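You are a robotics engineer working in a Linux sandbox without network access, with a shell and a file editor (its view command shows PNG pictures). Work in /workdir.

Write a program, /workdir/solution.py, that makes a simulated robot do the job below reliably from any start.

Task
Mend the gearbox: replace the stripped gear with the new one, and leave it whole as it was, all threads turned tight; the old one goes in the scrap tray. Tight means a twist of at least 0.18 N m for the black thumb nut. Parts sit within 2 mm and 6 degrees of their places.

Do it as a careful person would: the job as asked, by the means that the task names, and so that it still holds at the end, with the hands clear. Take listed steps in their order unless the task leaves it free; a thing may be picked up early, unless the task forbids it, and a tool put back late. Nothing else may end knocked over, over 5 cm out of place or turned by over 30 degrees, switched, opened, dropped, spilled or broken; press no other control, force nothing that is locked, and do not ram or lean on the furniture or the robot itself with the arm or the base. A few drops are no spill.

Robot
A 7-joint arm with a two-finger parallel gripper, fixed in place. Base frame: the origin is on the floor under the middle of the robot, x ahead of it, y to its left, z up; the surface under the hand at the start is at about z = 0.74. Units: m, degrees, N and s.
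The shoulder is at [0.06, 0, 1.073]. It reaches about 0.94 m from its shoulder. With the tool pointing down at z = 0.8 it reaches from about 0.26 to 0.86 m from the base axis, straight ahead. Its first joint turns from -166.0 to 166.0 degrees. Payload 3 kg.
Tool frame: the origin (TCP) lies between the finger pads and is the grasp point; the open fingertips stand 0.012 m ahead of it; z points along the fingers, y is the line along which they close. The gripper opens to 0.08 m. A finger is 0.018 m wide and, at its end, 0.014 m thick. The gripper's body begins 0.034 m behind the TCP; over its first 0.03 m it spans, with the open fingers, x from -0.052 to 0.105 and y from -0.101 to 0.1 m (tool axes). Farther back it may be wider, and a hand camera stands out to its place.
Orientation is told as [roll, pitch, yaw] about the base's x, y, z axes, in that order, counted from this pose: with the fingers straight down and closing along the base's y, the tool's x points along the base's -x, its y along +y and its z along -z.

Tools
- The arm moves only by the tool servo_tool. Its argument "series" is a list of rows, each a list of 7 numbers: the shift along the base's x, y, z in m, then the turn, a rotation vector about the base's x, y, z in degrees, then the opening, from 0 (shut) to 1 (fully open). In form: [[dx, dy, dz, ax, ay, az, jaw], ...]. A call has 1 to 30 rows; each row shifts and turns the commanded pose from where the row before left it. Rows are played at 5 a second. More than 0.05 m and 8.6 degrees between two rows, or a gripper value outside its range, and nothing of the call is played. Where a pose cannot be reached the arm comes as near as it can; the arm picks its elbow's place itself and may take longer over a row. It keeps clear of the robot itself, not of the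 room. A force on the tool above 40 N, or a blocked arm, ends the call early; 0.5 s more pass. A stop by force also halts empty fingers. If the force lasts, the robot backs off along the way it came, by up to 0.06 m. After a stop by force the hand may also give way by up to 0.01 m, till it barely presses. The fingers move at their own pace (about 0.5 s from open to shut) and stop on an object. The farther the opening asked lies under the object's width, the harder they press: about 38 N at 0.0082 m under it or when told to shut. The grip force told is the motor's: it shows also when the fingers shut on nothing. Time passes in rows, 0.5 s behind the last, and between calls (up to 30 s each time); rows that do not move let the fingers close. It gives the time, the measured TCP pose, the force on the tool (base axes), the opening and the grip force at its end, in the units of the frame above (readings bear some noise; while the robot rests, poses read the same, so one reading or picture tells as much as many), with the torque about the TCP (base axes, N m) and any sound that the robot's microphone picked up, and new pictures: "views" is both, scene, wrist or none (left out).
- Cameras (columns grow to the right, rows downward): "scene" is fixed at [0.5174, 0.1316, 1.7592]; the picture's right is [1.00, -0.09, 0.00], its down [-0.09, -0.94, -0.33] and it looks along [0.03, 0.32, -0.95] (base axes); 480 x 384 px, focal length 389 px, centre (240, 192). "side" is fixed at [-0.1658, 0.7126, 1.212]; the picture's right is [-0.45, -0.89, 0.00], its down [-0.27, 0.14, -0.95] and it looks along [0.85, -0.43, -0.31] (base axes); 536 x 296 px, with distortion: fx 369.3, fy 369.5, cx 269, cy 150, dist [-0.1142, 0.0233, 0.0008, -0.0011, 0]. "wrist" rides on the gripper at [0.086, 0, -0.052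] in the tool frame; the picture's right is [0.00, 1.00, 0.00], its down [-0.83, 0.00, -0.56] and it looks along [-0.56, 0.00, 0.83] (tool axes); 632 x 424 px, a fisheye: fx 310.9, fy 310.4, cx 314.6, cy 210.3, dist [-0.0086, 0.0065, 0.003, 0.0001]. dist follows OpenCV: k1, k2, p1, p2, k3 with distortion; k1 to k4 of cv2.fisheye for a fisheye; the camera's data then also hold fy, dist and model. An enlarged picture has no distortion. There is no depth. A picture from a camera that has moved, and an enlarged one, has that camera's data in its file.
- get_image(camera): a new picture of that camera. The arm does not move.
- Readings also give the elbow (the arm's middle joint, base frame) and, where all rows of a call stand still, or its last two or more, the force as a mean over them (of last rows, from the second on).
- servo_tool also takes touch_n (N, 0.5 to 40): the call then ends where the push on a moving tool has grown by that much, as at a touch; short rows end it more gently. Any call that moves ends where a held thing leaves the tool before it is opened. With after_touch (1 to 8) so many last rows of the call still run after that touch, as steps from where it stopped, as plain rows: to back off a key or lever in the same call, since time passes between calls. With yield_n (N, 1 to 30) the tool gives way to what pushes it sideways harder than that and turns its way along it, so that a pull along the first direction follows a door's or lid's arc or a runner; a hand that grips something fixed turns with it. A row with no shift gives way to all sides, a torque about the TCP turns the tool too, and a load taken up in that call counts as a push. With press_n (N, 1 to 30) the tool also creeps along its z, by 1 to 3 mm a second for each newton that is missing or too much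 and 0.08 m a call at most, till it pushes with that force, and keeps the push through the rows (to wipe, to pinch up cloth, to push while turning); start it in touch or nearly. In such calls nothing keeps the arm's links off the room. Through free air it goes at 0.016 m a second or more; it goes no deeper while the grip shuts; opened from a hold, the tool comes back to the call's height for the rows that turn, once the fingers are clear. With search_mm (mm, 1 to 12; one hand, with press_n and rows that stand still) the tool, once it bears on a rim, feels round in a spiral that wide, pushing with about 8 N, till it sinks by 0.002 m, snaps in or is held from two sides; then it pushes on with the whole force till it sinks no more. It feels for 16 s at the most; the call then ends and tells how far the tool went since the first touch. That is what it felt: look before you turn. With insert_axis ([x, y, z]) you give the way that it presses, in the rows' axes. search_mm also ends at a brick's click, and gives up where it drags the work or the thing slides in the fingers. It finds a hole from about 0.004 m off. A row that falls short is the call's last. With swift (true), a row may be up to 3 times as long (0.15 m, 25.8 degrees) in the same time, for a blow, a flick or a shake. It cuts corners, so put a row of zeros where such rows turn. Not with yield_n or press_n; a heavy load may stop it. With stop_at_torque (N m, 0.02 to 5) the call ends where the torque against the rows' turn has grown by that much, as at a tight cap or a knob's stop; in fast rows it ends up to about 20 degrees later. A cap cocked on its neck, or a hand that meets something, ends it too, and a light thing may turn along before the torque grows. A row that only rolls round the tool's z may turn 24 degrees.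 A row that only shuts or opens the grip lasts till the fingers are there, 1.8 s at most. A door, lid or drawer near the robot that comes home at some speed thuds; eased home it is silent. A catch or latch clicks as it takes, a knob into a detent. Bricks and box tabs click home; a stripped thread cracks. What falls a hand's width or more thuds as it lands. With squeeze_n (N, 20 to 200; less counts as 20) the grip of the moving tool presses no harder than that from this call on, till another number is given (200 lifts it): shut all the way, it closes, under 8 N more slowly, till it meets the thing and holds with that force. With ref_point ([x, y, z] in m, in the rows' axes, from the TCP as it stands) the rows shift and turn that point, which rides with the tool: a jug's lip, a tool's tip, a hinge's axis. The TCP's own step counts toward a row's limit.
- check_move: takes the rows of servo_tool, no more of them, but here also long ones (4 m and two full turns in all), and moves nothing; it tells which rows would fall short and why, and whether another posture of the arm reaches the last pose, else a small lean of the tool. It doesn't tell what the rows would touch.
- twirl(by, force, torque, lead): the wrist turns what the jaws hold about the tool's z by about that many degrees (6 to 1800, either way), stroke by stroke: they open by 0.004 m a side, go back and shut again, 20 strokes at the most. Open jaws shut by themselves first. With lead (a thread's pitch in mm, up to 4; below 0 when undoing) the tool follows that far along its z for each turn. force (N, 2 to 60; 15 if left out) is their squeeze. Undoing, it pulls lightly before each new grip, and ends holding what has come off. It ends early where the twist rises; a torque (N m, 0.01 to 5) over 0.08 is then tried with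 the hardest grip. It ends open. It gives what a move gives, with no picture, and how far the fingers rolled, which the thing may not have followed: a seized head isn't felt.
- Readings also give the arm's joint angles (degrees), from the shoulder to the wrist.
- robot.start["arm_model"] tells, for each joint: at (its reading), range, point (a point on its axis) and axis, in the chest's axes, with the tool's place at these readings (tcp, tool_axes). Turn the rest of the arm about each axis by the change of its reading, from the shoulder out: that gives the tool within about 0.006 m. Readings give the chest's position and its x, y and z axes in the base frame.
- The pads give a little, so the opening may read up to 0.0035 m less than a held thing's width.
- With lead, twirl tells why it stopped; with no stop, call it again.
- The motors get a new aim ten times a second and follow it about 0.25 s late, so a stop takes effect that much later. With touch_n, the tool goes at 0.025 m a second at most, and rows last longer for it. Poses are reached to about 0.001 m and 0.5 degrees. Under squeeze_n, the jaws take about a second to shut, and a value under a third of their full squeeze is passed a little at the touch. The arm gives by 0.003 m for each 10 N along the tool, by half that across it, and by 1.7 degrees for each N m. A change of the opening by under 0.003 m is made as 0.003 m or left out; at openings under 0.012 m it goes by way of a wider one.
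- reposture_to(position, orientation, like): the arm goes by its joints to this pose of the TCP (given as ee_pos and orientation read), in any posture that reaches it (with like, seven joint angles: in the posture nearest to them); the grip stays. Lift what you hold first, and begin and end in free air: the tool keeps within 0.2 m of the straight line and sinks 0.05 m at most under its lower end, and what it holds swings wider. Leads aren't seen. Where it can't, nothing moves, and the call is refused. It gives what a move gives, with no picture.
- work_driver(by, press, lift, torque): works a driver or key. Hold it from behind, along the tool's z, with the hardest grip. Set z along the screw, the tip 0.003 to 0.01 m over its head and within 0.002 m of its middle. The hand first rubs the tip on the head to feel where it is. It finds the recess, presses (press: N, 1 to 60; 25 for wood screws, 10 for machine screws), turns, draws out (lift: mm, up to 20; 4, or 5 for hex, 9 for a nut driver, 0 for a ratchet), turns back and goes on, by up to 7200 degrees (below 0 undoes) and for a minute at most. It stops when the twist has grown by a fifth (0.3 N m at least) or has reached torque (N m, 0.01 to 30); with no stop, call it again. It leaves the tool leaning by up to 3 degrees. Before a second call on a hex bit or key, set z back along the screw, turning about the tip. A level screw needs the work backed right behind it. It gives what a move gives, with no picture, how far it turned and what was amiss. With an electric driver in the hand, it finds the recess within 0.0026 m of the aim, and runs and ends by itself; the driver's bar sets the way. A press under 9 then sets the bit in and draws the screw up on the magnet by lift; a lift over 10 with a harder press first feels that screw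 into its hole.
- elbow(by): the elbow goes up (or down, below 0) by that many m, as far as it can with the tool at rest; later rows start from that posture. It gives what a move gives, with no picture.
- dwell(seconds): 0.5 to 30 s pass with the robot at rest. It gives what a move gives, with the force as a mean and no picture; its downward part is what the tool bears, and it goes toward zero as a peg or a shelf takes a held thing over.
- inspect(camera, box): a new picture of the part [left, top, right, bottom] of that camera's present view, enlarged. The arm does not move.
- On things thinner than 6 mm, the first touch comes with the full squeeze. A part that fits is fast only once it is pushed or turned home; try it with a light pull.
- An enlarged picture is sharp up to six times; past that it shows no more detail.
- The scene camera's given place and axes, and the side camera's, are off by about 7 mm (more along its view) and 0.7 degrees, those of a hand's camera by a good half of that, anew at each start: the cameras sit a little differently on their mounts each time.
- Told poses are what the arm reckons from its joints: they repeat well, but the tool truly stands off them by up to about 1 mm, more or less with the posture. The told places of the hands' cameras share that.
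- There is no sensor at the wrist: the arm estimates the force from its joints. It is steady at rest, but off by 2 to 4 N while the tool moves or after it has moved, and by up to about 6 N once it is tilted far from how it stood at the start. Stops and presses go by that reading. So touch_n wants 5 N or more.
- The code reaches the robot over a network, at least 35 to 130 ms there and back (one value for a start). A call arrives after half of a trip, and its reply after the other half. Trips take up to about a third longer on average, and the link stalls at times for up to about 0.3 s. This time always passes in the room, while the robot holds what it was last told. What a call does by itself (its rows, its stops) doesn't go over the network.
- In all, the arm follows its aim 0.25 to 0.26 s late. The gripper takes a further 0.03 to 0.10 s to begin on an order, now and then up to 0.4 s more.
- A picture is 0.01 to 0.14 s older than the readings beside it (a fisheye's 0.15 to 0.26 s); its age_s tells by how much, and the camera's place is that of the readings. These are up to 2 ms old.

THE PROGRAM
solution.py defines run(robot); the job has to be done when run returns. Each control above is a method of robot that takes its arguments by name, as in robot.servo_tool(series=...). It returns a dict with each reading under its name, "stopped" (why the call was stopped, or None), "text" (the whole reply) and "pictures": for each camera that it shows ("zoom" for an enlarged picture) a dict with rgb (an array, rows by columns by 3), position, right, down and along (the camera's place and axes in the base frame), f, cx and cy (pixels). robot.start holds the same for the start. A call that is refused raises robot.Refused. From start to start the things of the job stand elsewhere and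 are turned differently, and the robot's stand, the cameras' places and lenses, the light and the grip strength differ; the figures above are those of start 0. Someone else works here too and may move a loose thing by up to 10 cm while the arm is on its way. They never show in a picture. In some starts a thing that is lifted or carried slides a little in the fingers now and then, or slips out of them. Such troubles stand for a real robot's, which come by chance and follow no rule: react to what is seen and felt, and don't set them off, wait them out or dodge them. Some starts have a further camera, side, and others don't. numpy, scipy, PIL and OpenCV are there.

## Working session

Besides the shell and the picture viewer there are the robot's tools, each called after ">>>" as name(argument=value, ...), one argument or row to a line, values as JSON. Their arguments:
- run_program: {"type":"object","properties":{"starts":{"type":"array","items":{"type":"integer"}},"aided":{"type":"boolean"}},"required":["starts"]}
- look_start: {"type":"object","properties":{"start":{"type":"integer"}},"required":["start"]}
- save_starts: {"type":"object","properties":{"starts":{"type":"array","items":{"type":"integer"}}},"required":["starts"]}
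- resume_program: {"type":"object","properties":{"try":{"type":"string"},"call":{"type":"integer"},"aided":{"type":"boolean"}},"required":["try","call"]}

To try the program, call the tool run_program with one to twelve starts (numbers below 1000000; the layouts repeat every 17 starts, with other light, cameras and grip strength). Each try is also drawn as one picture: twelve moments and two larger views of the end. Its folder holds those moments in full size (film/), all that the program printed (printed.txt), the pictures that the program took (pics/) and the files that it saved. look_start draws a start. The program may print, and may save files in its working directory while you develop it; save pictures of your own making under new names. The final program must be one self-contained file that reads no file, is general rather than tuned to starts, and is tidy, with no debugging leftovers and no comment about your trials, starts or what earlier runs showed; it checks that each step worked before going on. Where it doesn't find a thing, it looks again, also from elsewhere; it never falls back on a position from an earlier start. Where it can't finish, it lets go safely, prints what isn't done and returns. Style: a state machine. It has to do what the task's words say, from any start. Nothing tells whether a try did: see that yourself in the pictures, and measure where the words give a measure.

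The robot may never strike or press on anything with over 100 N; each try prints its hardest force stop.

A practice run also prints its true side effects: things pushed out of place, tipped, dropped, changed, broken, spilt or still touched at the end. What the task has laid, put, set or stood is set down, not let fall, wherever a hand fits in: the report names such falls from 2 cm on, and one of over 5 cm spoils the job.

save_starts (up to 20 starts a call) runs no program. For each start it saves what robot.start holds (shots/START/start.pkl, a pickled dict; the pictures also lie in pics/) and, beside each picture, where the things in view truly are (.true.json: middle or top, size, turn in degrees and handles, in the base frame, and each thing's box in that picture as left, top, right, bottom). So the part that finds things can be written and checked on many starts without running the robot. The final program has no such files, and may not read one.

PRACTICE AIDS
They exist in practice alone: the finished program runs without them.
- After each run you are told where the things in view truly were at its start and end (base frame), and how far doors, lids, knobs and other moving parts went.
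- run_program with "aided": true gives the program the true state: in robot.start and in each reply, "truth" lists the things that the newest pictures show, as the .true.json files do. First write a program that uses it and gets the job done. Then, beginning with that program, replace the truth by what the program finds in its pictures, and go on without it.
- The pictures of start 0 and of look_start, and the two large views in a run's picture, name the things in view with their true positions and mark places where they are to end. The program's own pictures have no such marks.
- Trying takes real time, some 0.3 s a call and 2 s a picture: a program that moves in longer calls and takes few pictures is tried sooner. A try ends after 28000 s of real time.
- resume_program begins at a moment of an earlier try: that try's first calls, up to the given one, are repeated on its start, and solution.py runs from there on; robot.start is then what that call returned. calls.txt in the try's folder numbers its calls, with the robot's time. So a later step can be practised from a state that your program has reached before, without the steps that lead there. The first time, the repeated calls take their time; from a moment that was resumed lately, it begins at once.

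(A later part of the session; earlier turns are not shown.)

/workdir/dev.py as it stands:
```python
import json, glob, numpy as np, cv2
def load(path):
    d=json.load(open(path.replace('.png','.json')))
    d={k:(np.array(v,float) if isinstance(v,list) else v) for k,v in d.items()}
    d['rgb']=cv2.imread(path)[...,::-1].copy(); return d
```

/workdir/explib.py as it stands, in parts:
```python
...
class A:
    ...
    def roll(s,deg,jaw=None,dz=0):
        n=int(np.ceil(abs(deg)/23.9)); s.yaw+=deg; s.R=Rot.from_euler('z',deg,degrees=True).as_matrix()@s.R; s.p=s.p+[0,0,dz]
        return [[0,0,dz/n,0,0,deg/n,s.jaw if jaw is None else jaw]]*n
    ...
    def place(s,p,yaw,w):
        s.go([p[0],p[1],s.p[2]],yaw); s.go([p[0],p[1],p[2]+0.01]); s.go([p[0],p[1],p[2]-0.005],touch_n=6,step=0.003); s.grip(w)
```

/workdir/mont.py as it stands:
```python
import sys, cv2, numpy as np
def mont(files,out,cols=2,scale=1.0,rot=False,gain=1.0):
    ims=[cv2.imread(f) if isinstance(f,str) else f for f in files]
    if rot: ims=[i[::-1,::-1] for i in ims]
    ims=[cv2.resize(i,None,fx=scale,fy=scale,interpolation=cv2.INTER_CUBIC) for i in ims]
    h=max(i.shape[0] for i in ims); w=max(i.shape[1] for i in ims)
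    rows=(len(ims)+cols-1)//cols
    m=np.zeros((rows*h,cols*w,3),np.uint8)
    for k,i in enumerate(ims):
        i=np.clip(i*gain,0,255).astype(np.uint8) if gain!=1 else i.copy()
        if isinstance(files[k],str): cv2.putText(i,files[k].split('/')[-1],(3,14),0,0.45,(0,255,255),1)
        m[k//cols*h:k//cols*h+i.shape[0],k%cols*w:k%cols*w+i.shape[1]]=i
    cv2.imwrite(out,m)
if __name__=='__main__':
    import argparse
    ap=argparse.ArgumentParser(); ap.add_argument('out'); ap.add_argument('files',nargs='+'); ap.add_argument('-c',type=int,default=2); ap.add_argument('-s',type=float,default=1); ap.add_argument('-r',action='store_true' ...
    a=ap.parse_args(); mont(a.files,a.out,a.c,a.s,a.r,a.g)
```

View /workdir/tmp/m.png

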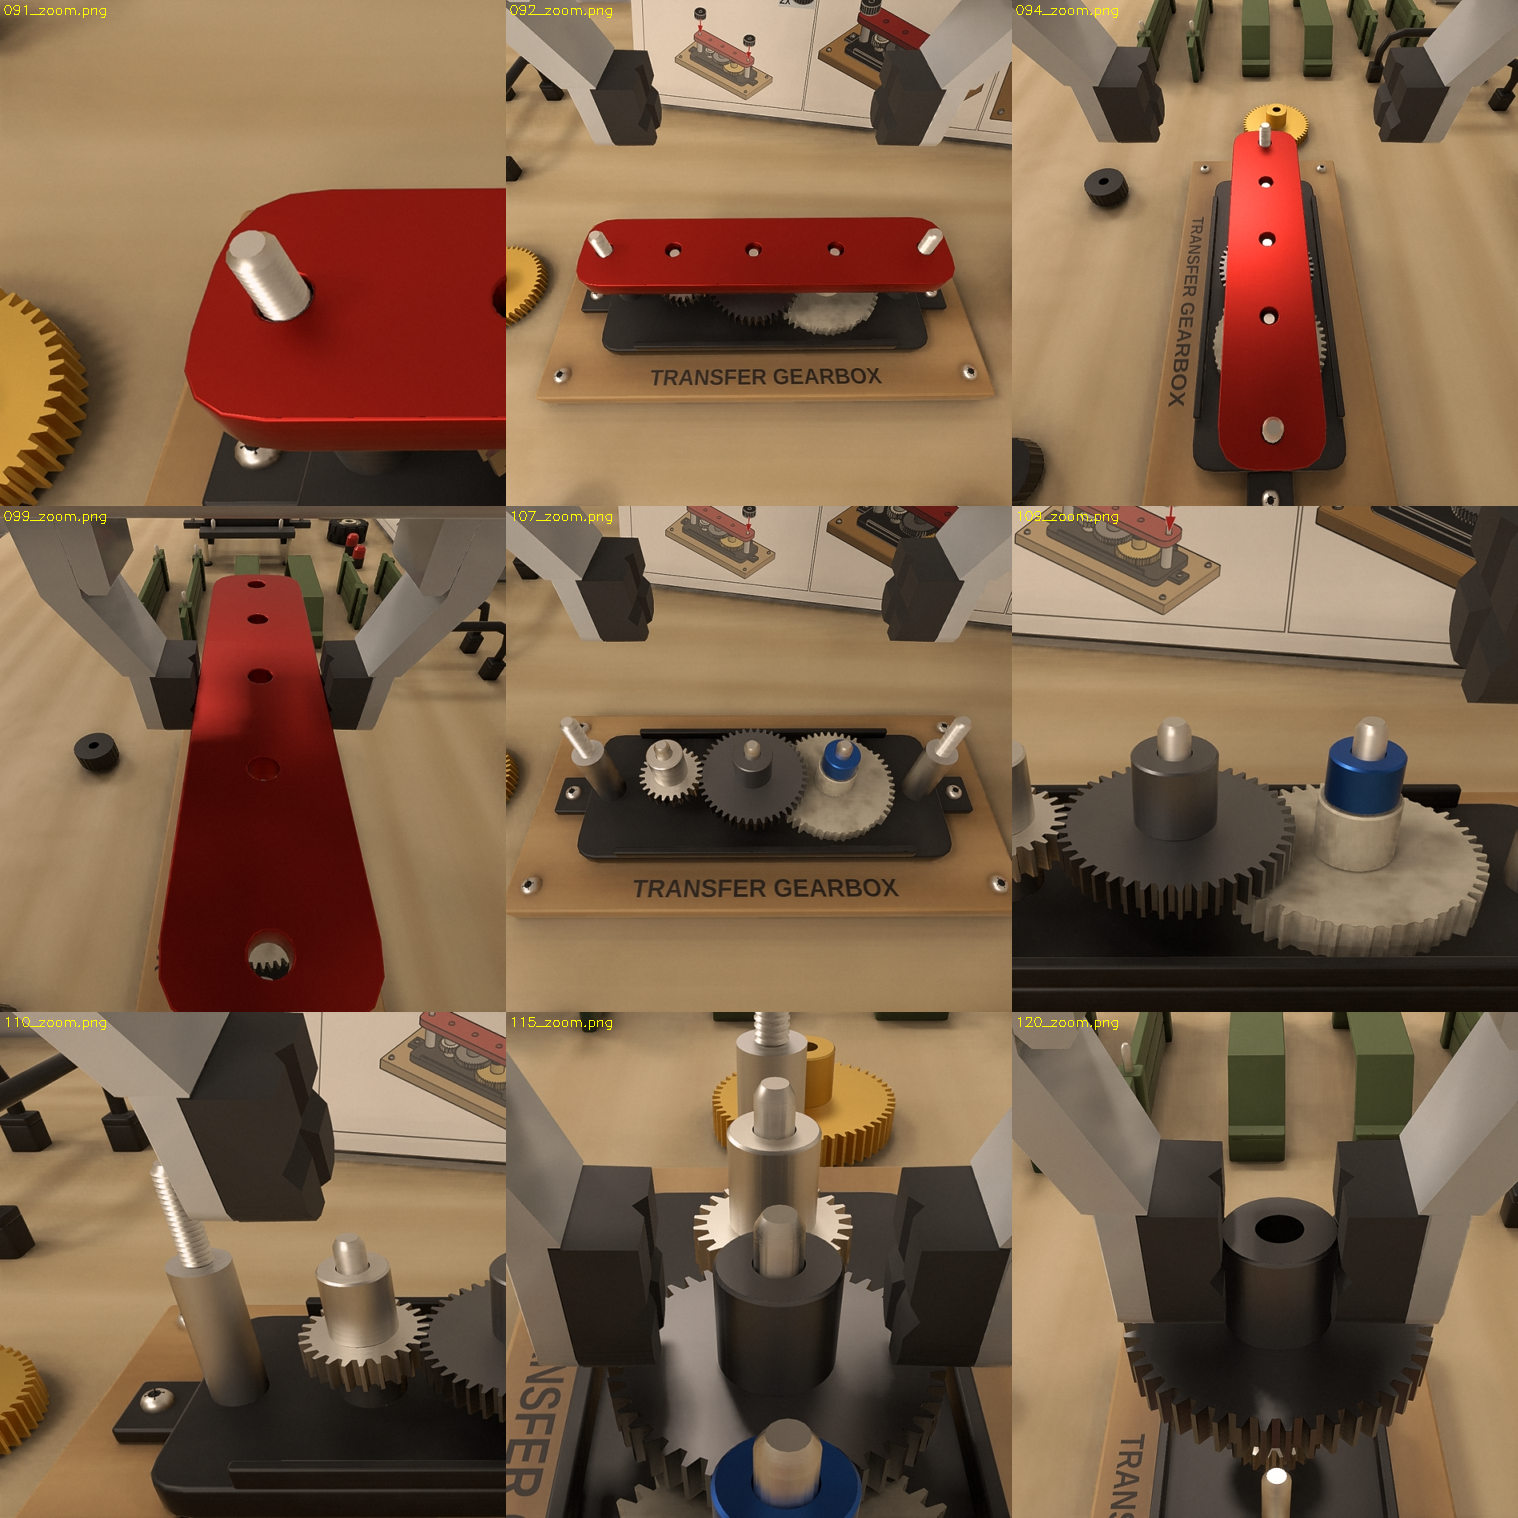

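View /workdir/tmp/m2.png

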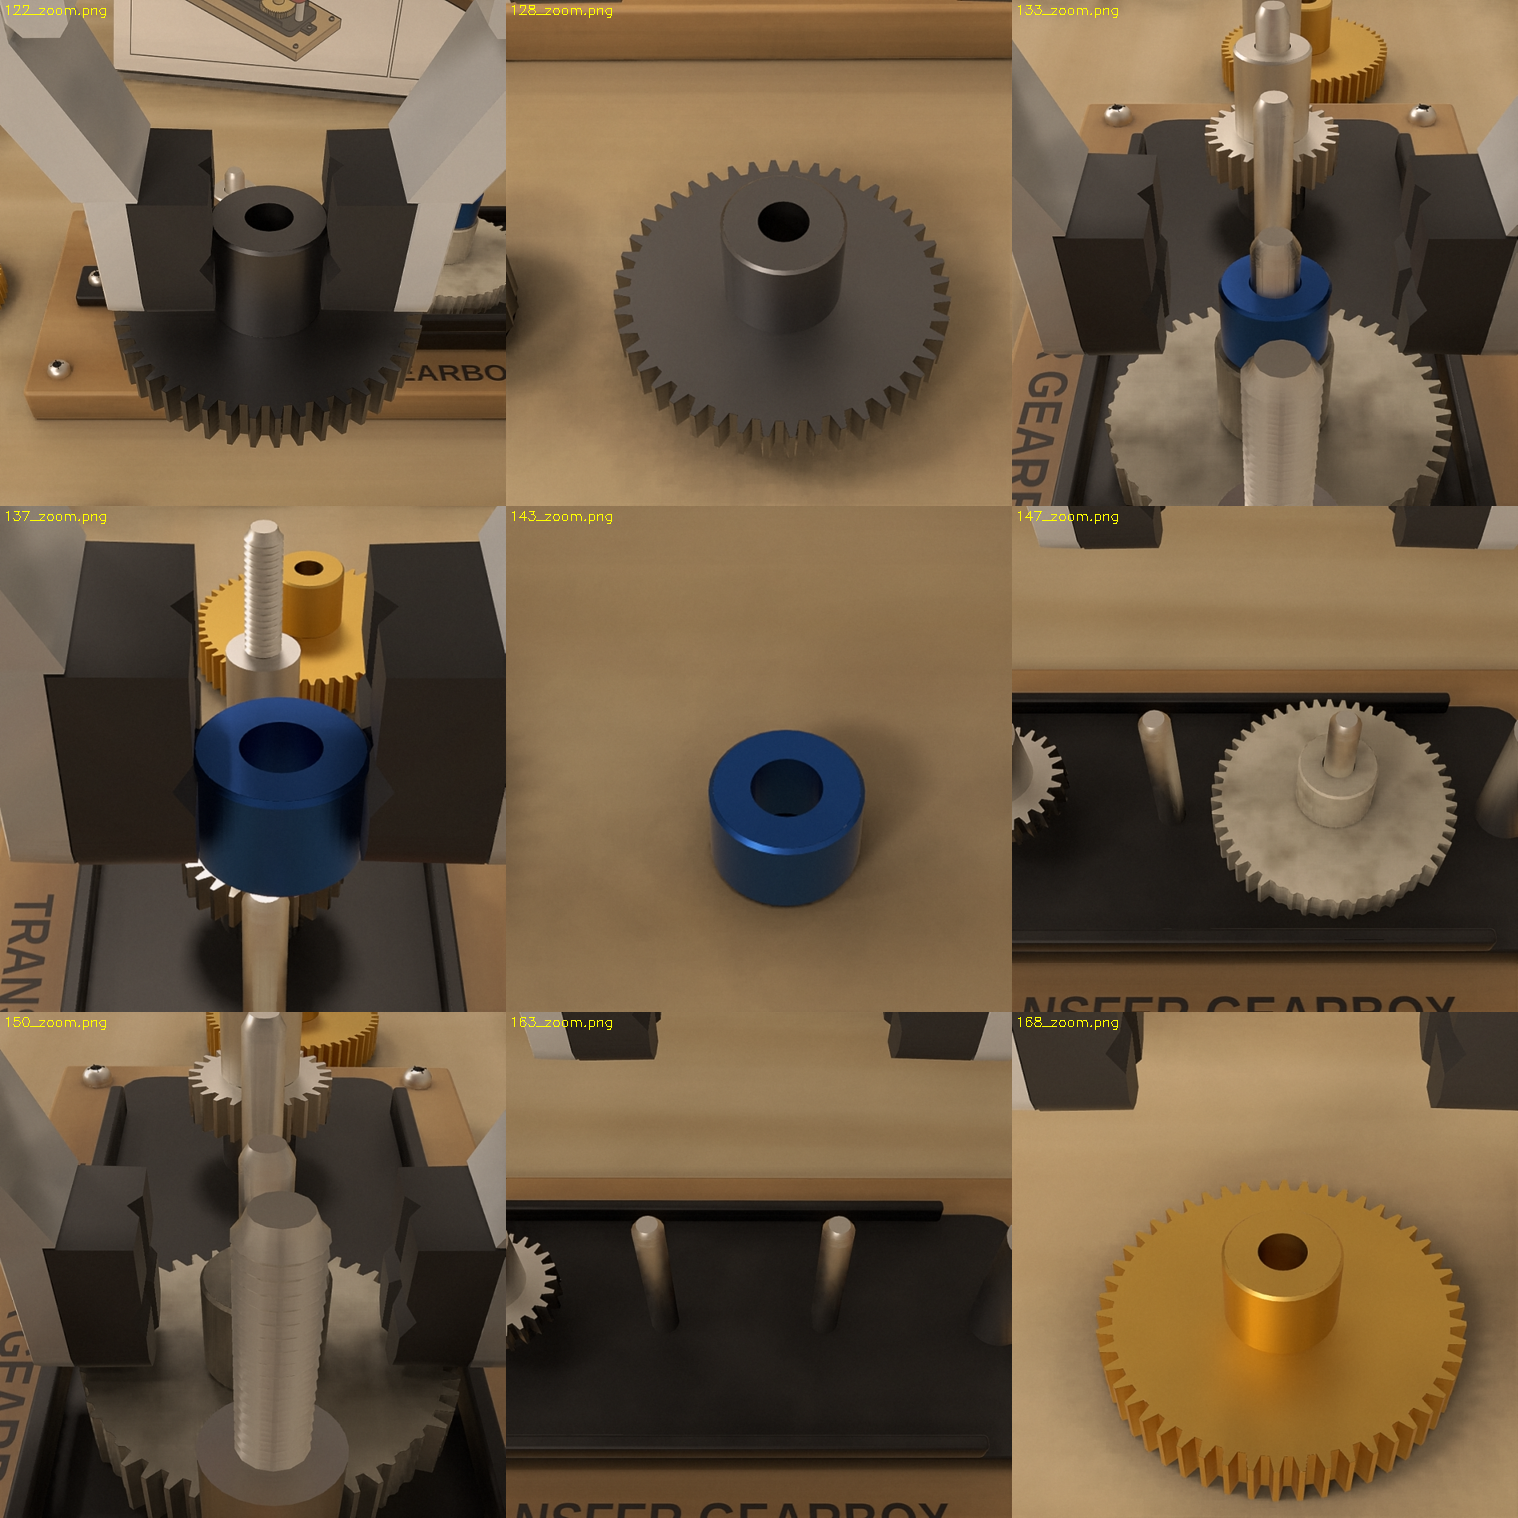

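```bash
cd /workdir && cat > tmp/lay.py <<'E'
import json,numpy as np,pickle,glob
for s in range(17):
    T={}
    for f in glob.glob(f'shots/{s}/pics/*.true.json'):
        for t in json.load(open(f))['things']: T.setdefault(t['name'],t)
    st=pickle.load(open(f'shots/{s}/start.pkl','rb'))
    p=T['gearbox top plate']; c=np.array(p['centre'][:2]); a=np.radians(p['yaw']); R=np.array([[np.cos(a),np.sin(a)],[-np.sin(a),np.cos(a)]])
    f=lambda q:np.round(R@(np.array(q[:2])-c),3)
    g=T.get('new gear',{}).get('centre'); t=T.get('scrap tray',{}).get('top')
    print(s,'box',c,p['yaw'],'r%.2f'%np.hypot(*(c-[.06,0])),'gear',g and f(g),g and 'r%.3f'%np.hypot(g[0]-.06,g[1]),'tray',t and f(t),t and 'r%.3f'%np.hypot(t[0]-.06,t[1]),T['scrap tray']['yaw']-p['yaw'],'shoulder',f([.06,0]),'ee',st['ee_pos'],st['orientation'],list(st['pictures']))
E
python3 tmp/lay.py; python3 mont.py tmp/m.png shots/{0,1,2,3,4,5,6,7,9,10,11,12,13,14,15,16}/pics/000_scene.png -c 4
```

```text
0 box [0.638 0.479] -45.0 r0.75 gear [0.073 0.107] r0.866 tray [0.185 0.07 ] r0.856 0.0 shoulder [-0.07  -0.747] ee [0.1874, 0.3469, 1.0843] [0.0, 0.1, 0.0] ['scene', 'wrist', 'side']
1 box [0.674 0.444] -45.0 r0.76 gear [-0.045 -0.122] r0.630 tray [0.185 0.069] r0.873 0.0 shoulder [-0.12  -0.748] ee [0.3536, 0.3372, 1.059] [-0.1, 0.1, -0.1] ['scene', 'wrist', 'side']
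2 box [0.113 0.64 ] 0.0 r0.64 gear [ 0.052 -0.116] r0.534 tray [0.185 0.07 ] r0.749 0.0 shoulder [-0.053 -0.64 ] ee [0.3678, 0.3167, 1.0238] [0.0, 0.0, -0.1] ['scene', 'wrist', 'side']
3 box [0.013 0.69 ] 0.0 r0.69 gear [ 0.234 -0.048] r0.669 tray [0.185 0.07 ] r0.772 0.0 shoulder [ 0.047 -0.69 ] ee [-0.2356, 0.417, 1.0359] [0.0, -0.1, 0.0] ['scene', 'wrist', 'side']
4 box [0.163 0.74 ] 0.0 r0.75 gear [ 0.065 -0.128] r0.635 tray [0.184 0.07 ] r0.859 0.0 shoulder [-0.103 -0.74 ] ee [0.1222, 0.4523, 1.0822] [0.0, 0.0, 0.0] ['scene', 'wrist', 'side']
5 box [0.603 0.444] -45.0 r0.70 gear [-0.16  -0.021] r0.683 tray [ 0.24  -0.006] r0.759 36.0 shoulder [-0.07  -0.698] ee [0.3549, 0.3305, 1.0467] [0.0, 0.0, 0.0] ['scene', 'wrist', 'side']
6 box [0.363 0.64 ] 0.0 r0.71 gear [-0.148 -0.098] r0.564 tray [ 0.072 -0.129] r0.634 83.0 shoulder [-0.303 -0.64 ] ee [0.1321, 0.5369, 1.0231] [0.1, 0.0, 0.0] ['scene', 'wrist', 'side']
7 box [0.063 0.69 ] 0.0 r0.69 gear [ 0.131 -0.117] r0.588 tray [0.185 0.07 ] r0.783 0.0 shoulder [-0.003 -0.69 ] ee [0.2234, 0.33, 1.0486] [0.0, 0.0, -0.1] ['scene', 'wrist', 'side']
8 box [ 0.64  -0.012] -90.0 r0.58 gear [-0.152  0.011] r0.607 tray [ 0.208 -0.015] r0.606 123.0 shoulder [-0.012 -0.58 ] ee [0.3706, 0.0732, 1.0904] [0.1, 0.0, 0.1] ['scene', 'wrist', 'side']
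9 box [ 0.74  -0.062] -90.0 r0.68 gear [-0.109  0.081] r0.762 tray [ 0.161 -0.133] r0.591 157.0 shoulder [-0.062 -0.68 ] ee [0.3768, 0.0552, 1.1116] [-0.1, -0.1, 0.1] ['scene', 'wrist', 'side']
10 box [0.063 0.74 ] 0.0 r0.74 gear [ 0.087 -0.161] r0.586 tray [0.17  0.014] r0.774 -9.0 shoulder [-0.003 -0.74 ] ee [0.3866, 0.2934, 1.0164] [-0.1, 0.0, 0.1] ['scene', 'wrist', 'side']
11 box [0.063 0.74 ] 0.0 r0.74 gear [0.079 0.104] r0.848 tray [0.184 0.07 ] r0.831 0.0 shoulder [-0.003 -0.74 ] ee [-0.186, 0.3661, 1.0519] [-0.1, 0.0, -0.1] ['scene', 'wrist', 'side']
12 box [0.063 0.69 ] 0.0 r0.69 gear [0.204 0.081] r0.798 tray [ 0.186 -0.145] r0.577 -33.0 shoulder [-0.003 -0.69 ] ee [0.0117, 0.4017, 1.0303] [0.0, 0.1, -0.1] ['scene', 'wrist', 'side']
13 box [ 0.69  -0.213] -90.0 r0.67 gear [-0.096  0.114] r0.753 tray [0.184 0.07 ] r0.805 0.0 shoulder [-0.213 -0.63 ] ee [0.3857, 0.1182, 1.0178] [0.0, -0.1, 0.1] ['scene', 'wrist', 'side']
14 box [0.213 0.74 ] 0.0 r0.76 gear [ 0.153 -0.033] r0.770 tray [0.184 0.07 ] r0.877 0.0 shoulder [-0.153 -0.74 ] ee [-0.1147, 0.4613, 1.0528] [0.0, 0.0, 0.0] ['scene', 'wrist', 'side']
15 box [0.013 0.74 ] 0.0 r0.74 gear [ 0.209 -0.07 ] r0.689 tray [0.185 0.07 ] r0.822 0.0 shoulder [ 0.047 -0.74 ] ee [-0.0338, 0.4773, 1.0526] [0.1, 0.1, -0.1] ['scene', 'wrist', 'side']
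16 box [0.113 0.64 ] 0.0 r0.64 gear [ 0.222 -0.063] r0.639 tray [0.185 0.07 ] r0.749 0.0 shoulder [-0.053 -0.64 ] ee [0.2109, 0.3546, 1.0962] [0.1, 0.0, -0.1] ['scene', 'wrist', 'side']
```

View /workdir/tmp/m.png

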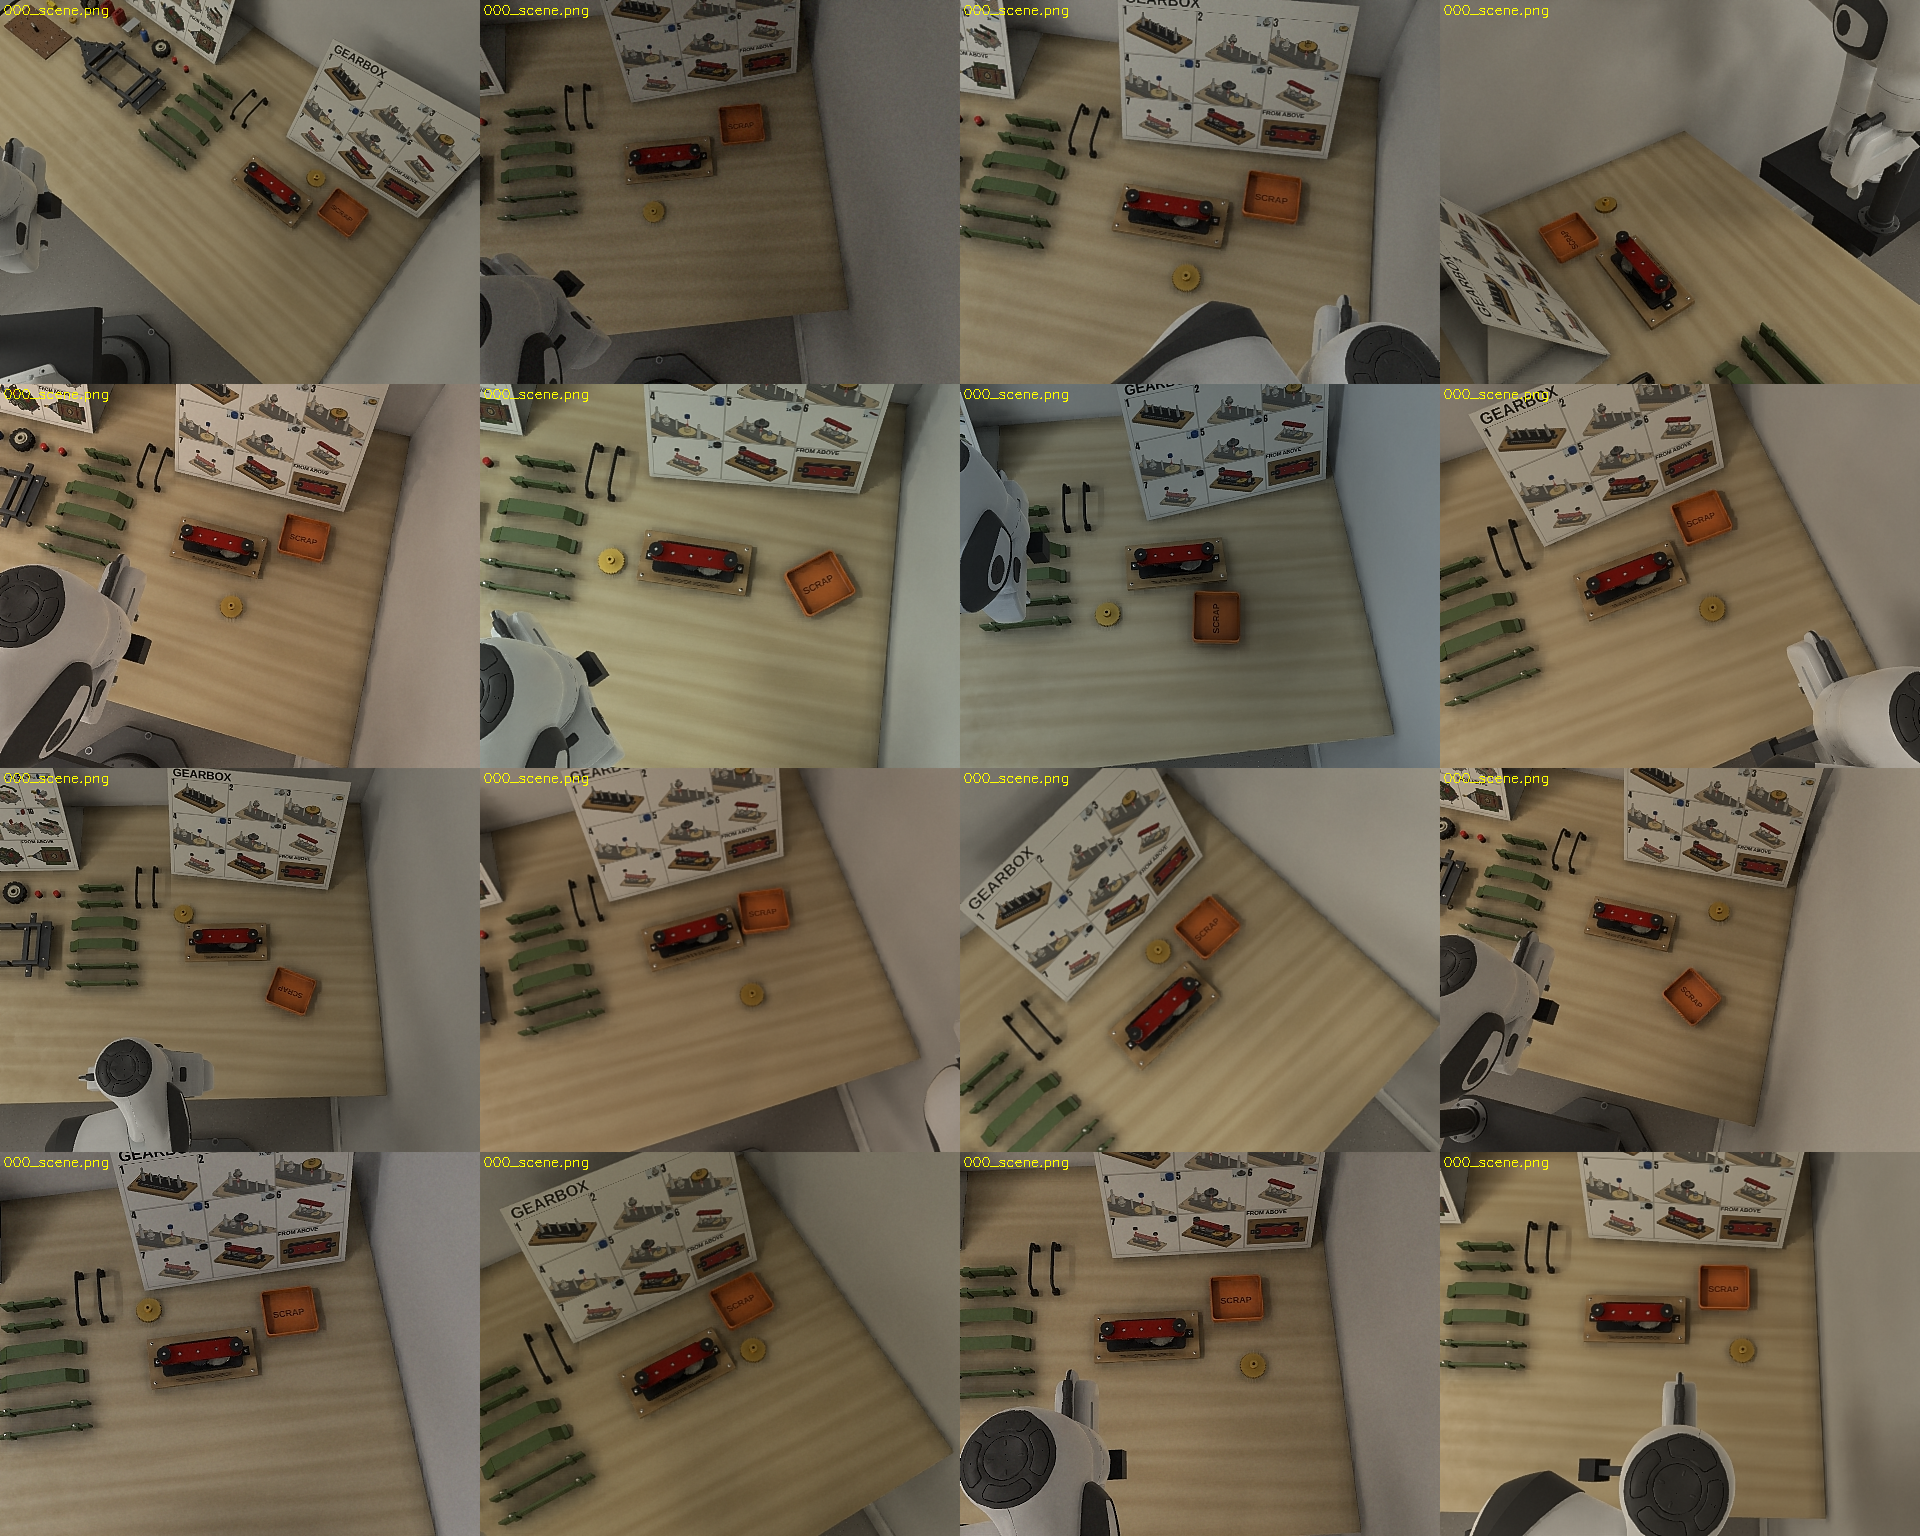

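```bash
mkdir -p /workdir/src && cd /workdir && cat > src/00_head.py <<'E'
"""Mend the gearbox: take it apart, scrap the stripped gear, build it up with the new one.

Lengths are in metres and angles in degrees, in the robot's base frame unless said otherwise.
"""
from dataclasses import dataclass, field

import cv2
import numpy as np
from scipy import ndimage
from scipy.spatial.transform import Rotation

MM = 0.001
UP = np.array([0.0, 0.0, 1.0])


# ---------------------------------------------------------------------------------- geometry

def turn(vector):
    """Matrix of a rotation vector in degrees."""
    return Rotation.from_rotvec(np.asarray(vector, float), degrees=True).as_matrix()


def wrap(angle):
    return (angle + 180.0) % 360.0 - 180.0


def unit(vector):
    return vector / (np.linalg.norm(vector, axis=-1, keepdims=True) + 1e-12)


def heading(angle):
    return np.array([np.cos(np.radians(angle)), np.sin(np.radians(angle)), 0.0])


def bearing(vector):
    return float(np.degrees(np.arctan2(vector[1], vector[0])))


def apart(a, b):
    """Distance between two points as seen from above."""
    return float(np.hypot(a[0] - b[0], a[1] - b[1]))


class Pose:
    """A rigid frame: its origin, and its axes as columns."""

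    def __init__(self, origin=(0, 0, 0), axes=np.eye(3)):
        self.origin = np.array(origin, float)
        self.axes = np.array(axes, float)

    @classmethod
    def level(cls, origin, yaw=0.0):
        return cls(origin, turn([0, 0, yaw]))

    def __call__(self, points):
        return np.asarray(points, float) @ self.axes.T + self.origin

    def __matmul__(self, other):
        return Pose(self(other.origin), self.axes @ other.axes)

    def inverse(self):
        return Pose(-self.axes.T @ self.origin, self.axes.T)

    def local(self, points):
        return (np.asarray(points, float) - self.origin) @ self.axes

    def moved(self, step):
        """This frame after a shift and a turn (six numbers) in its own axes."""
        return self @ Pose(step[:3], turn(step[3:]))

    @property
    def yaw(self):
        return bearing(self.axes[:, 0])

    @property
    def tilt(self):
        return float(np.degrees(np.arccos(np.clip(self.axes[2, 2], -1, 1))))

E
cat > src/10_view.py <<'E'

# ---------------------------------------------------------------------------------- pictures

class View:
    """One picture with its camera; `mount` is how the camera truly sits against its told place."""

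    def __init__(self, picture, mount=np.zeros(6)):
        self.lens = {key: picture.get(key) for key in ("f", "fy", "cx", "cy", "dist", "model")}
        self.rgb = np.asarray(picture["rgb"])
        axes = np.column_stack([picture[key] for key in ("right", "down", "along")])
        self.told = Pose(picture["position"], Rotation.from_matrix(axes).as_matrix())
        self.camera = self.told.moved(mount)
        self.smoothed = {}

    def project(self, points, camera=None):
        x, y, z = np.moveaxis((camera or self.camera).local(points), -1, 0)
        lens, k = self.lens, self.lens["dist"]
        if lens["model"] == "fisheye":
            radius = np.hypot(x, y) + 1e-9
            angle = np.arctan2(radius, z)
            scale = angle * np.polyval([*k[::-1], 1.0], angle ** 2) / radius
        else:
            scale = 1.0 / np.maximum(z, 1e-4)
            if k is not None:
                square = np.minimum((x * x + y * y) * scale ** 2, 2.0)
                scale = scale * np.polyval([k[4], k[1], k[0], 1.0], square)
        return np.stack([lens["cx"] + lens["f"] * scale * x - 0.5,
                         lens["cy"] + (lens["fy"] or lens["f"]) * scale * y - 0.5], -1)

    def shows(self, pixels, margin=2.0):
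        size = np.array(self.rgb.shape[1::-1])
        return np.all((pixels > margin) & (pixels < size - 1 - margin), -1)

    def pixels_per_metre(self, point):
        return self.lens["f"] / np.linalg.norm(point - self.camera.origin)

    def shades(self, blur):
        """The smoothed logarithm of the colours, and the slope in it that is mere grain."""
        blur = round(blur, 1)
        if blur not in self.smoothed:
            shades = np.log(cv2.GaussianBlur(self.rgb.astype(np.float32), (0, 0), blur) + 12.0)
            grain = np.median(np.linalg.norm(np.diff(shades[::3], axis=1), axis=-1))
            self.smoothed[blur] = shades, 3.0 * float(grain) + 0.012 / blur
        return self.smoothed[blur]

    def edge_directions(self, blur):
        """Per pixel the direction across an edge, as a doubled angle; its length tells how clear it is."""
        fine = max(0.8, 0.6 * blur)
        shades, grain = self.shades(fine)
        gx, gy = (cv2.Sobel(shades, cv2.CV_32F, dx, 1 - dx) / 8 for dx in (1, 0))
        xx, xy, yy = (gx * gx).sum(-1), (gx * gy).sum(-1), (gy * gy).sum(-1)
        directions = np.dstack([xx - yy, 2 * xy]) / (xx + yy + grain ** 2)[..., None]
        return cv2.GaussianBlur(directions, (0, 0), 0.6 * blur)


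def sample(image, pixels):
    """The image at a two-dimensional array of pixel places; zero outside."""
    return cv2.remap(image, pixels.astype(np.float32), None, cv2.INTER_LINEAR)

E
cat > src/20_shapes.py <<'E'

# ---------------------------------------------------------------------------------- shapes

@dataclass(frozen=True)
class Prism:
    """An upright body in millimetres: a disc of this radius, drawn out by `stretch` each way."""
    radius: float
    low: float
    high: float
    x: float = 0.0
    y: float = 0.0
    stretch: tuple = (0.0, 0.0)

    def gap(self, points):
        """Level distance of points (in mm) from the outline; below zero inside."""
        beyond = np.abs(points[..., :2] - [self.x, self.y]) - self.stretch
        inside = np.minimum(beyond.max(-1), 0)
        return np.linalg.norm(np.maximum(beyond, 0), axis=-1) + inside - self.radius

    def holds(self, points):
        height = points[..., 2]
        return (self.gap(points) < -0.1) & (height > self.low + 0.1) & (height < self.high - 0.1)

    def rim(self, height, spacing):
        """Short segments round the outline at a height."""
        quarter = np.linspace(0, np.pi / 2, max(3, int(1.6 * self.radius / spacing)) + 1)
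        corners = []
        for k, sign in enumerate([(1, 1), (-1, 1), (-1, -1), (1, -1)]):
            angle = quarter + k * np.pi / 2
            arc = self.radius * np.column_stack([np.cos(angle), np.sin(angle)])
            corners.append(arc + np.multiply(sign, self.stretch) + [self.x, self.y])
        return ring(np.concatenate(corners), height, spacing)

    def flanks(self, eye, spacing):
        """Short segments along the two lines where a round body ends as seen from the eye."""
        towards = eye[:2] - [self.x, self.y]
        if any(self.stretch) or np.linalg.norm(towards) < 1.2 * self.radius:
            return np.zeros((0, 2, 3))
        swing = np.degrees(np.arccos(self.radius / np.linalg.norm(towards)))
        feet = [self.radius * heading(bearing(towards) + s) + [self.x, self.y, 0] for s in (swing, -swing)]
        return np.concatenate([line(foot + self.low * UP, foot + self.high * UP, spacing) for foot in feet])


def line(start, end, spacing):
    count = int(np.ceil(np.linalg.norm(end - start) / spacing - 1e-6))
    points = np.linspace(start, end, count + 1)
    return np.stack([points[:-1], points[1:]], 1)


def ring(corners, height, spacing):
    corners = np.column_stack([corners, np.full(len(corners), height)])
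    return np.concatenate([line(a, b, spacing) for a, b in zip(corners, np.roll(corners, -1, 0))])


def toothed(count, root, tip, height):
    """Segments round the teeth of a wheel."""
    angles = (np.arange(count)[:, None] + [-0.36, -0.12, 0.12, 0.36]).ravel() * 2 * np.pi / count
    radii = np.tile([root, tip, tip, root], count)
    return ring(radii[:, None] * np.column_stack([np.cos(angles), np.sin(angles)]), height, 5.0)


class Shape:
    """The edges of a thing, in millimetres from the middle of its underside."""

    def __init__(self, bodies, holes=(), spacing=1.0, wheel=None, teeth=0):
        self.bodies, self.spacing, self.teeth = list(bodies), spacing, teeth
        rims = [body.rim(z, spacing) for body in bodies for z in (body.low, body.high)]
        self.edges = np.concatenate(rims + [hole.rim(hole.high, spacing / 2) for hole in holes])
        self.solids = self.bodies + ([wheel] if wheel else [])
        self.tooth_edges = toothed(teeth, wheel.radius, wheel.radius + 2.25, wheel.high) if wheel else None
        self.height = max(body.high for body in self.solids) * MM

    def outline(self, pose, eye, screens=(), teeth=False):
        """The segments seen from the eye, in the thing's frame (m); screens are (pose, prism) in the way."""
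        eye = pose.local(eye) / MM
        pieces = [self.edges] + [body.flanks(eye, self.spacing) for body in self.bodies]
        segments = np.concatenate(pieces + ([self.tooth_edges] if teeth and self.teeth else []))
        middles = segments.mean(1)
        rays = middles[:, None] + np.geomspace(0.4, 80, 30)[:, None] * unit(eye - middles)[:, None]
        hidden = np.any([body.holds(rays) for body in self.solids], (0, 2))
        for frame, body in screens:
            hidden |= body.holds(frame.local(pose(rays * MM)) / MM).any(1)
        return segments[~hidden] * MM


STUDS = (-68.0, 68.0)
PINION_SHAFT, DOUBLE_SHAFT, OUTPUT_SHAFT = -39.0, -5.0, 29.5


def bore(height, x=0.0, radius=3.3):
    return Prism(radius, 0.0, height, x)


PLATE_BODY = Prism(12.0, 0.0, 8.0, stretch=(66.0, 5.0))
SHAFT_HOLES = [bore(8.0, x) for x in (PINION_SHAFT, DOUBLE_SHAFT, OUTPUT_SHAFT)]
PLATE = Shape([PLATE_BODY], SHAFT_HOLES + [bore(8.0, x) for x in STUDS], spacing=2.0)
CLOSED_TOP = Shape([PLATE_BODY] + [Prism(13.0, 8.0, 22.0, x) for x in STUDS],
                   SHAFT_HOLES + [bore(22.0, x) for x in STUDS], spacing=2.0)
NUT = Shape([Prism(13.0, 0.0, 14.0)], [bore(14.0)])
SPACER = Shape([Prism(7.0, 0.0, 9.0)], [bore(9.0)], spacing=0.7)
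GEAR = Shape([Prism(8.0, 8.0, 20.0)], [bore(20.0)], wheel=Prism(22.25, 0.0, 8.0), teeth=47)
DOUBLE = Shape([Prism(8.0, 17.0, 29.0)], [bore(29.0)], wheel=Prism(19.25, 9.0, 17.0), teeth=41)

E
cat > src/30_fit.py <<'E'

# ---------------------------------------------------------------------------------- fitting shapes

def steps(reach, step):
    count = int(round(reach / step))
    return np.arange(-count, count + 1) * step


def seek(view, shape, poses, shifts, coarseness, screens=(), teeth=False):
    """The best of these poses, each tried at all shifts (base axes), as (score, pose)."""
    directions = view.edge_directions(max(1.0, coarseness * view.pixels_per_metre(poses[0].origin)))
    best = (-1.0, poses[0])
    for pose in poses:
        segments = pose(shape.outline(pose, view.camera.origin, screens, teeth))
        if len(segments) < 10:
            continue
        along = unit(np.diff(view.project(segments), axis=1)[:, 0])
        across = np.column_stack([along[:, 1] ** 2 - along[:, 0] ** 2, -2 * along[:, 0] * along[:, 1]])
        found = sample(directions, view.project(segments.mean(1) + shifts[:, None]))
        scores = np.einsum("snk,nk->s", found, across) / len(across)
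        k = int(np.argmax(scores))
        if scores[k] > best[0]:
            best = (float(scores[k]), Pose(pose.origin + shifts[k], pose.axes))
    return best


def nearest_edges(view, ends, reach, blur):
    """For segments in pixels: their normals, how far along these an edge lies, and how clear it is."""
    shades, grain = view.shades(blur)
    middles, span = ends.mean(1), ends[:, 1] - ends[:, 0]
    normals = unit(span)[:, ::-1] * [1, -1]
    step = max(0.5, blur / 2)
    offsets = steps(2.5 * reach + 2 * step, step)
    places = middles[:, None] + offsets[:, None] * normals[:, None]
    profile = np.mean([sample(shades, places + part * span[:, None]) for part in (-0.3, 0.0, 0.3)], 0)
    slope = np.linalg.norm(np.gradient(profile, step, axis=1), axis=-1)
    before, here, after = slope[:, :-2], slope[:, 1:-1], slope[:, 2:]
    clearness = here ** 2 / (here ** 2 + grain ** 2) * ((here >= before) & (here > after))
    merit = clearness * here ** 0.25 * np.exp(-0.5 * (offsets[1:-1] / reach) ** 2)
    rows, best = np.arange(len(ends)), merit.argmax(1)
    before, here, after = before[rows, best], here[rows, best], after[rows, best]
    fraction = np.clip((after - before) / (2 * (2 * here - before - after) + 1e-9), -0.5, 0.5)
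    inside = view.shows(places[:, 0]) & view.shows(places[:, -1])
    return normals, offsets[best + 1] + fraction * step, clearness[rows, best] * inside, inside


@dataclass
class Fit:
    pose: Pose
    quality: float
    mount: np.ndarray = field(default_factory=lambda: np.zeros(6))


def refine(views, shape, pose, spread, reaches, screens=(), teeth=False, mount=None, mount_spread=np.zeros(6)):
    """Draws the shape's edges onto those of the pictures.

    `spread` tells how far the pose may give in its own six freedoms, `reaches` how far from the
    outline an edge is looked for in each round. With `mount` the camera's seat is fitted as well.
    """
    spreads = np.concatenate([spread, mount_spread])
    free = np.flatnonzero(spreads)
    state = np.concatenate([np.zeros(6), np.zeros(6) if mount is None else mount])

    def camera(view, values):
        return view.camera if mount is None else view.told.moved(values[6:])

    def pixels(view, points, values):
        return view.project(pose.moved(values[:6])(points), camera(view, values))

    quality = 0.0
    for reach in reaches:
        slopes, misses, weights, agreeing = [], [], [], []
        for view in views:
            scale = view.pixels_per_metre(pose.origin)
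            segments = shape.outline(pose.moved(state[:6]), camera(view, state).origin, screens, teeth)
            if len(segments) < 10:
                return Fit(pose, 0.0)
            width = max(1.0, reach * scale)
            normals, offsets, clearness, inside = nearest_edges(
                view, pixels(view, segments, state), width, np.clip(0.15 * MM * scale, 0.8, 2.0))
            middles = segments.mean(1)
            now = pixels(view, middles, state)
            moves = [pixels(view, middles, state + 1e-3 * spreads * (np.arange(12) == k)) - now for k in free]
            slopes.append(1e3 * np.einsum("knd,nd->nk", moves, normals) / width)
            misses.append(offsets / width)
            weights.append(clearness)
            close = np.abs(offsets) < max(1.0, 0.3 * MM * scale)
            agreeing.append((clearness * close)[inside])
        slopes, misses, weights = (np.concatenate(part) for part in (slopes, misses, weights))
        change = np.zeros(len(free))
        for _ in range(4):
            trust = weights / (1 + (2 * (misses - slopes @ change)) ** 2)
            change = np.linalg.solve((slopes.T * trust) @ slopes + np.eye(len(free)),
                                     slopes.T @ (trust * misses) - state[free] / spreads[free])
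        state[free] += change * spreads[free]
        agreeing = np.concatenate(agreeing)
        quality = float(agreeing.sum() / max(len(agreeing), 0.5 * len(misses)))
    return Fit(pose.moved(state[:6]), quality, state[6:])


def match(view, shape, poses, shifts, spread, screens=(), coarseness=0.7 * MM):
    """Finds a shape near the given poses: a coarse search, then its edges, then its teeth."""
    _, pose = seek(view, shape, poses, shifts, coarseness, screens)
    fit = refine([view], shape, pose, spread, np.array([1.2, 0.8, 0.5, 0.4, 0.4]) * coarseness, screens)
    if shape.teeth:
        spins = [fit.pose.moved([0, 0, 0, 0, 0, a]) for a in np.arange(8) * 45.0 / shape.teeth]
        nudges = grid(fit.pose.axes[:, 0], steps(1.2 * MM, 0.3 * MM), fit.pose.axes[:, 1], steps(1.2 * MM, 0.3 * MM))
        _, pose = seek(view, shape, spins, nudges, 0.3 * MM, screens, teeth=True)
        fit = refine([view], shape, pose, [*spread[:5], 3.0], np.array([0.6, 0.4, 0.3, 0.3]) * MM, screens, True)
    return fit


def grid(first, along_first, second, along_second):
    """Shifts on a grid spanned by two directions."""
    return (np.multiply.outer(along_first, first)[:, None] + np.multiply.outer(along_second, second)).reshape(-1, 3)

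E
cat > lib.py <<'E'
import glob as _g
for _f in sorted(_g.glob('/workdir/src/*.py')): exec(compile(open(_f).read(),_f,'exec'))
from dev import load
def overlay(view,shape,pose,screens=(),teeth=True,img=None,col=(0,255,0),camera=None,k=1):
    im=cv2.resize(view.rgb[...,::-1],None,fx=k,fy=k,interpolation=cv2.INTER_CUBIC) if img is None else img
    s=pose(shape.outline(pose,(camera or view.camera).origin,screens,teeth))
    for p in view.project(s.mean(1),camera):
        p=(p+.5)*k-.5
        if np.all(np.abs(p)<5000): cv2.circle(im,(int(p[0]*16),int(p[1]*16)),12,col,-1,cv2.LINE_AA,4)
    return im
E
cat > tmp/t1.py <<'E'
import sys; sys.path.insert(0,'/workdir')
from lib import *
import time
from mont import mont
fs=['runs/002_start8/pics/005_zoom.png','runs/002_start8/pics/007_zoom.png','runs/002_start8/pics/011_zoom.png','runs/002_start8/pics/012_zoom.png','runs/002_start8/pics/003_zoom.png']
ims=[]
for f in fs:
    v=View(load(f)); t=time.time()
    print(v.camera.origin,v.camera.axes[:,2])
    P=Pose.level([0.64,-0.012,0.79],-90)
    sh=grid(np.eye(3)[0],steps(.015,.0015),np.eye(3)[1],steps(.015,.0015))
    r=match(v,CLOSED_TOP,[P],sh,[.005,.005,.005,1,1,2],coarseness=1.5*MM)
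    print(f,r.pose.origin.round(4),round(r.pose.yaw,2),round(r.pose.tilt,2),r.quality,time.time()-t)
    ims.append(overlay(v,CLOSED_TOP,r.pose))
mont(ims[:4],'tmp/m.png',2,1.2)
E
python3 tmp/t1.py
```

```text
[ 0.5334 -0.0126  1.0017] [ 0.56059403  0.00119175 -0.82808992]
runs/002_start8/pics/005_zoom.png [ 0.6334 -0.0144  0.7948] -90.08 0.14 0.7073098869752131 0.17609119415283203
[ 0.554  -0.012   0.9215] [ 5.61787270e-01  8.16711352e-04 -8.27281328e-01]
runs/002_start8/pics/007_zoom.png [ 0.6335 -0.0142  0.7942] -89.84 0.24 0.6760866021467429 0.13280677795410156
[ 0.5598 -0.0496  0.9522] [ 0.89897967  0.00100598 -0.4379892 ]
runs/002_start8/pics/011_zoom.png [ 0.6545 -0.0222  0.7899] -89.86 0.06 0.008953362424238538 0.13483524322509766
[ 0.5599 -0.0497  0.9522] [ 8.99312630e-01  7.94815221e-04 -4.37305571e-01]
runs/002_start8/pics/012_zoom.png [ 0.6549 -0.0272  0.7897] -89.97 0.01 0.0008039814047989279 0.13704204559326172
[0.4334 0.005  1.6767] [ 0.1846745  -0.04258087 -0.98187688]
runs/002_start8/pics/003_zoom.png [ 0.6481 -0.0271  0.7871] -89.94 1.27 0.770649557943851 0.09634923934936523
```

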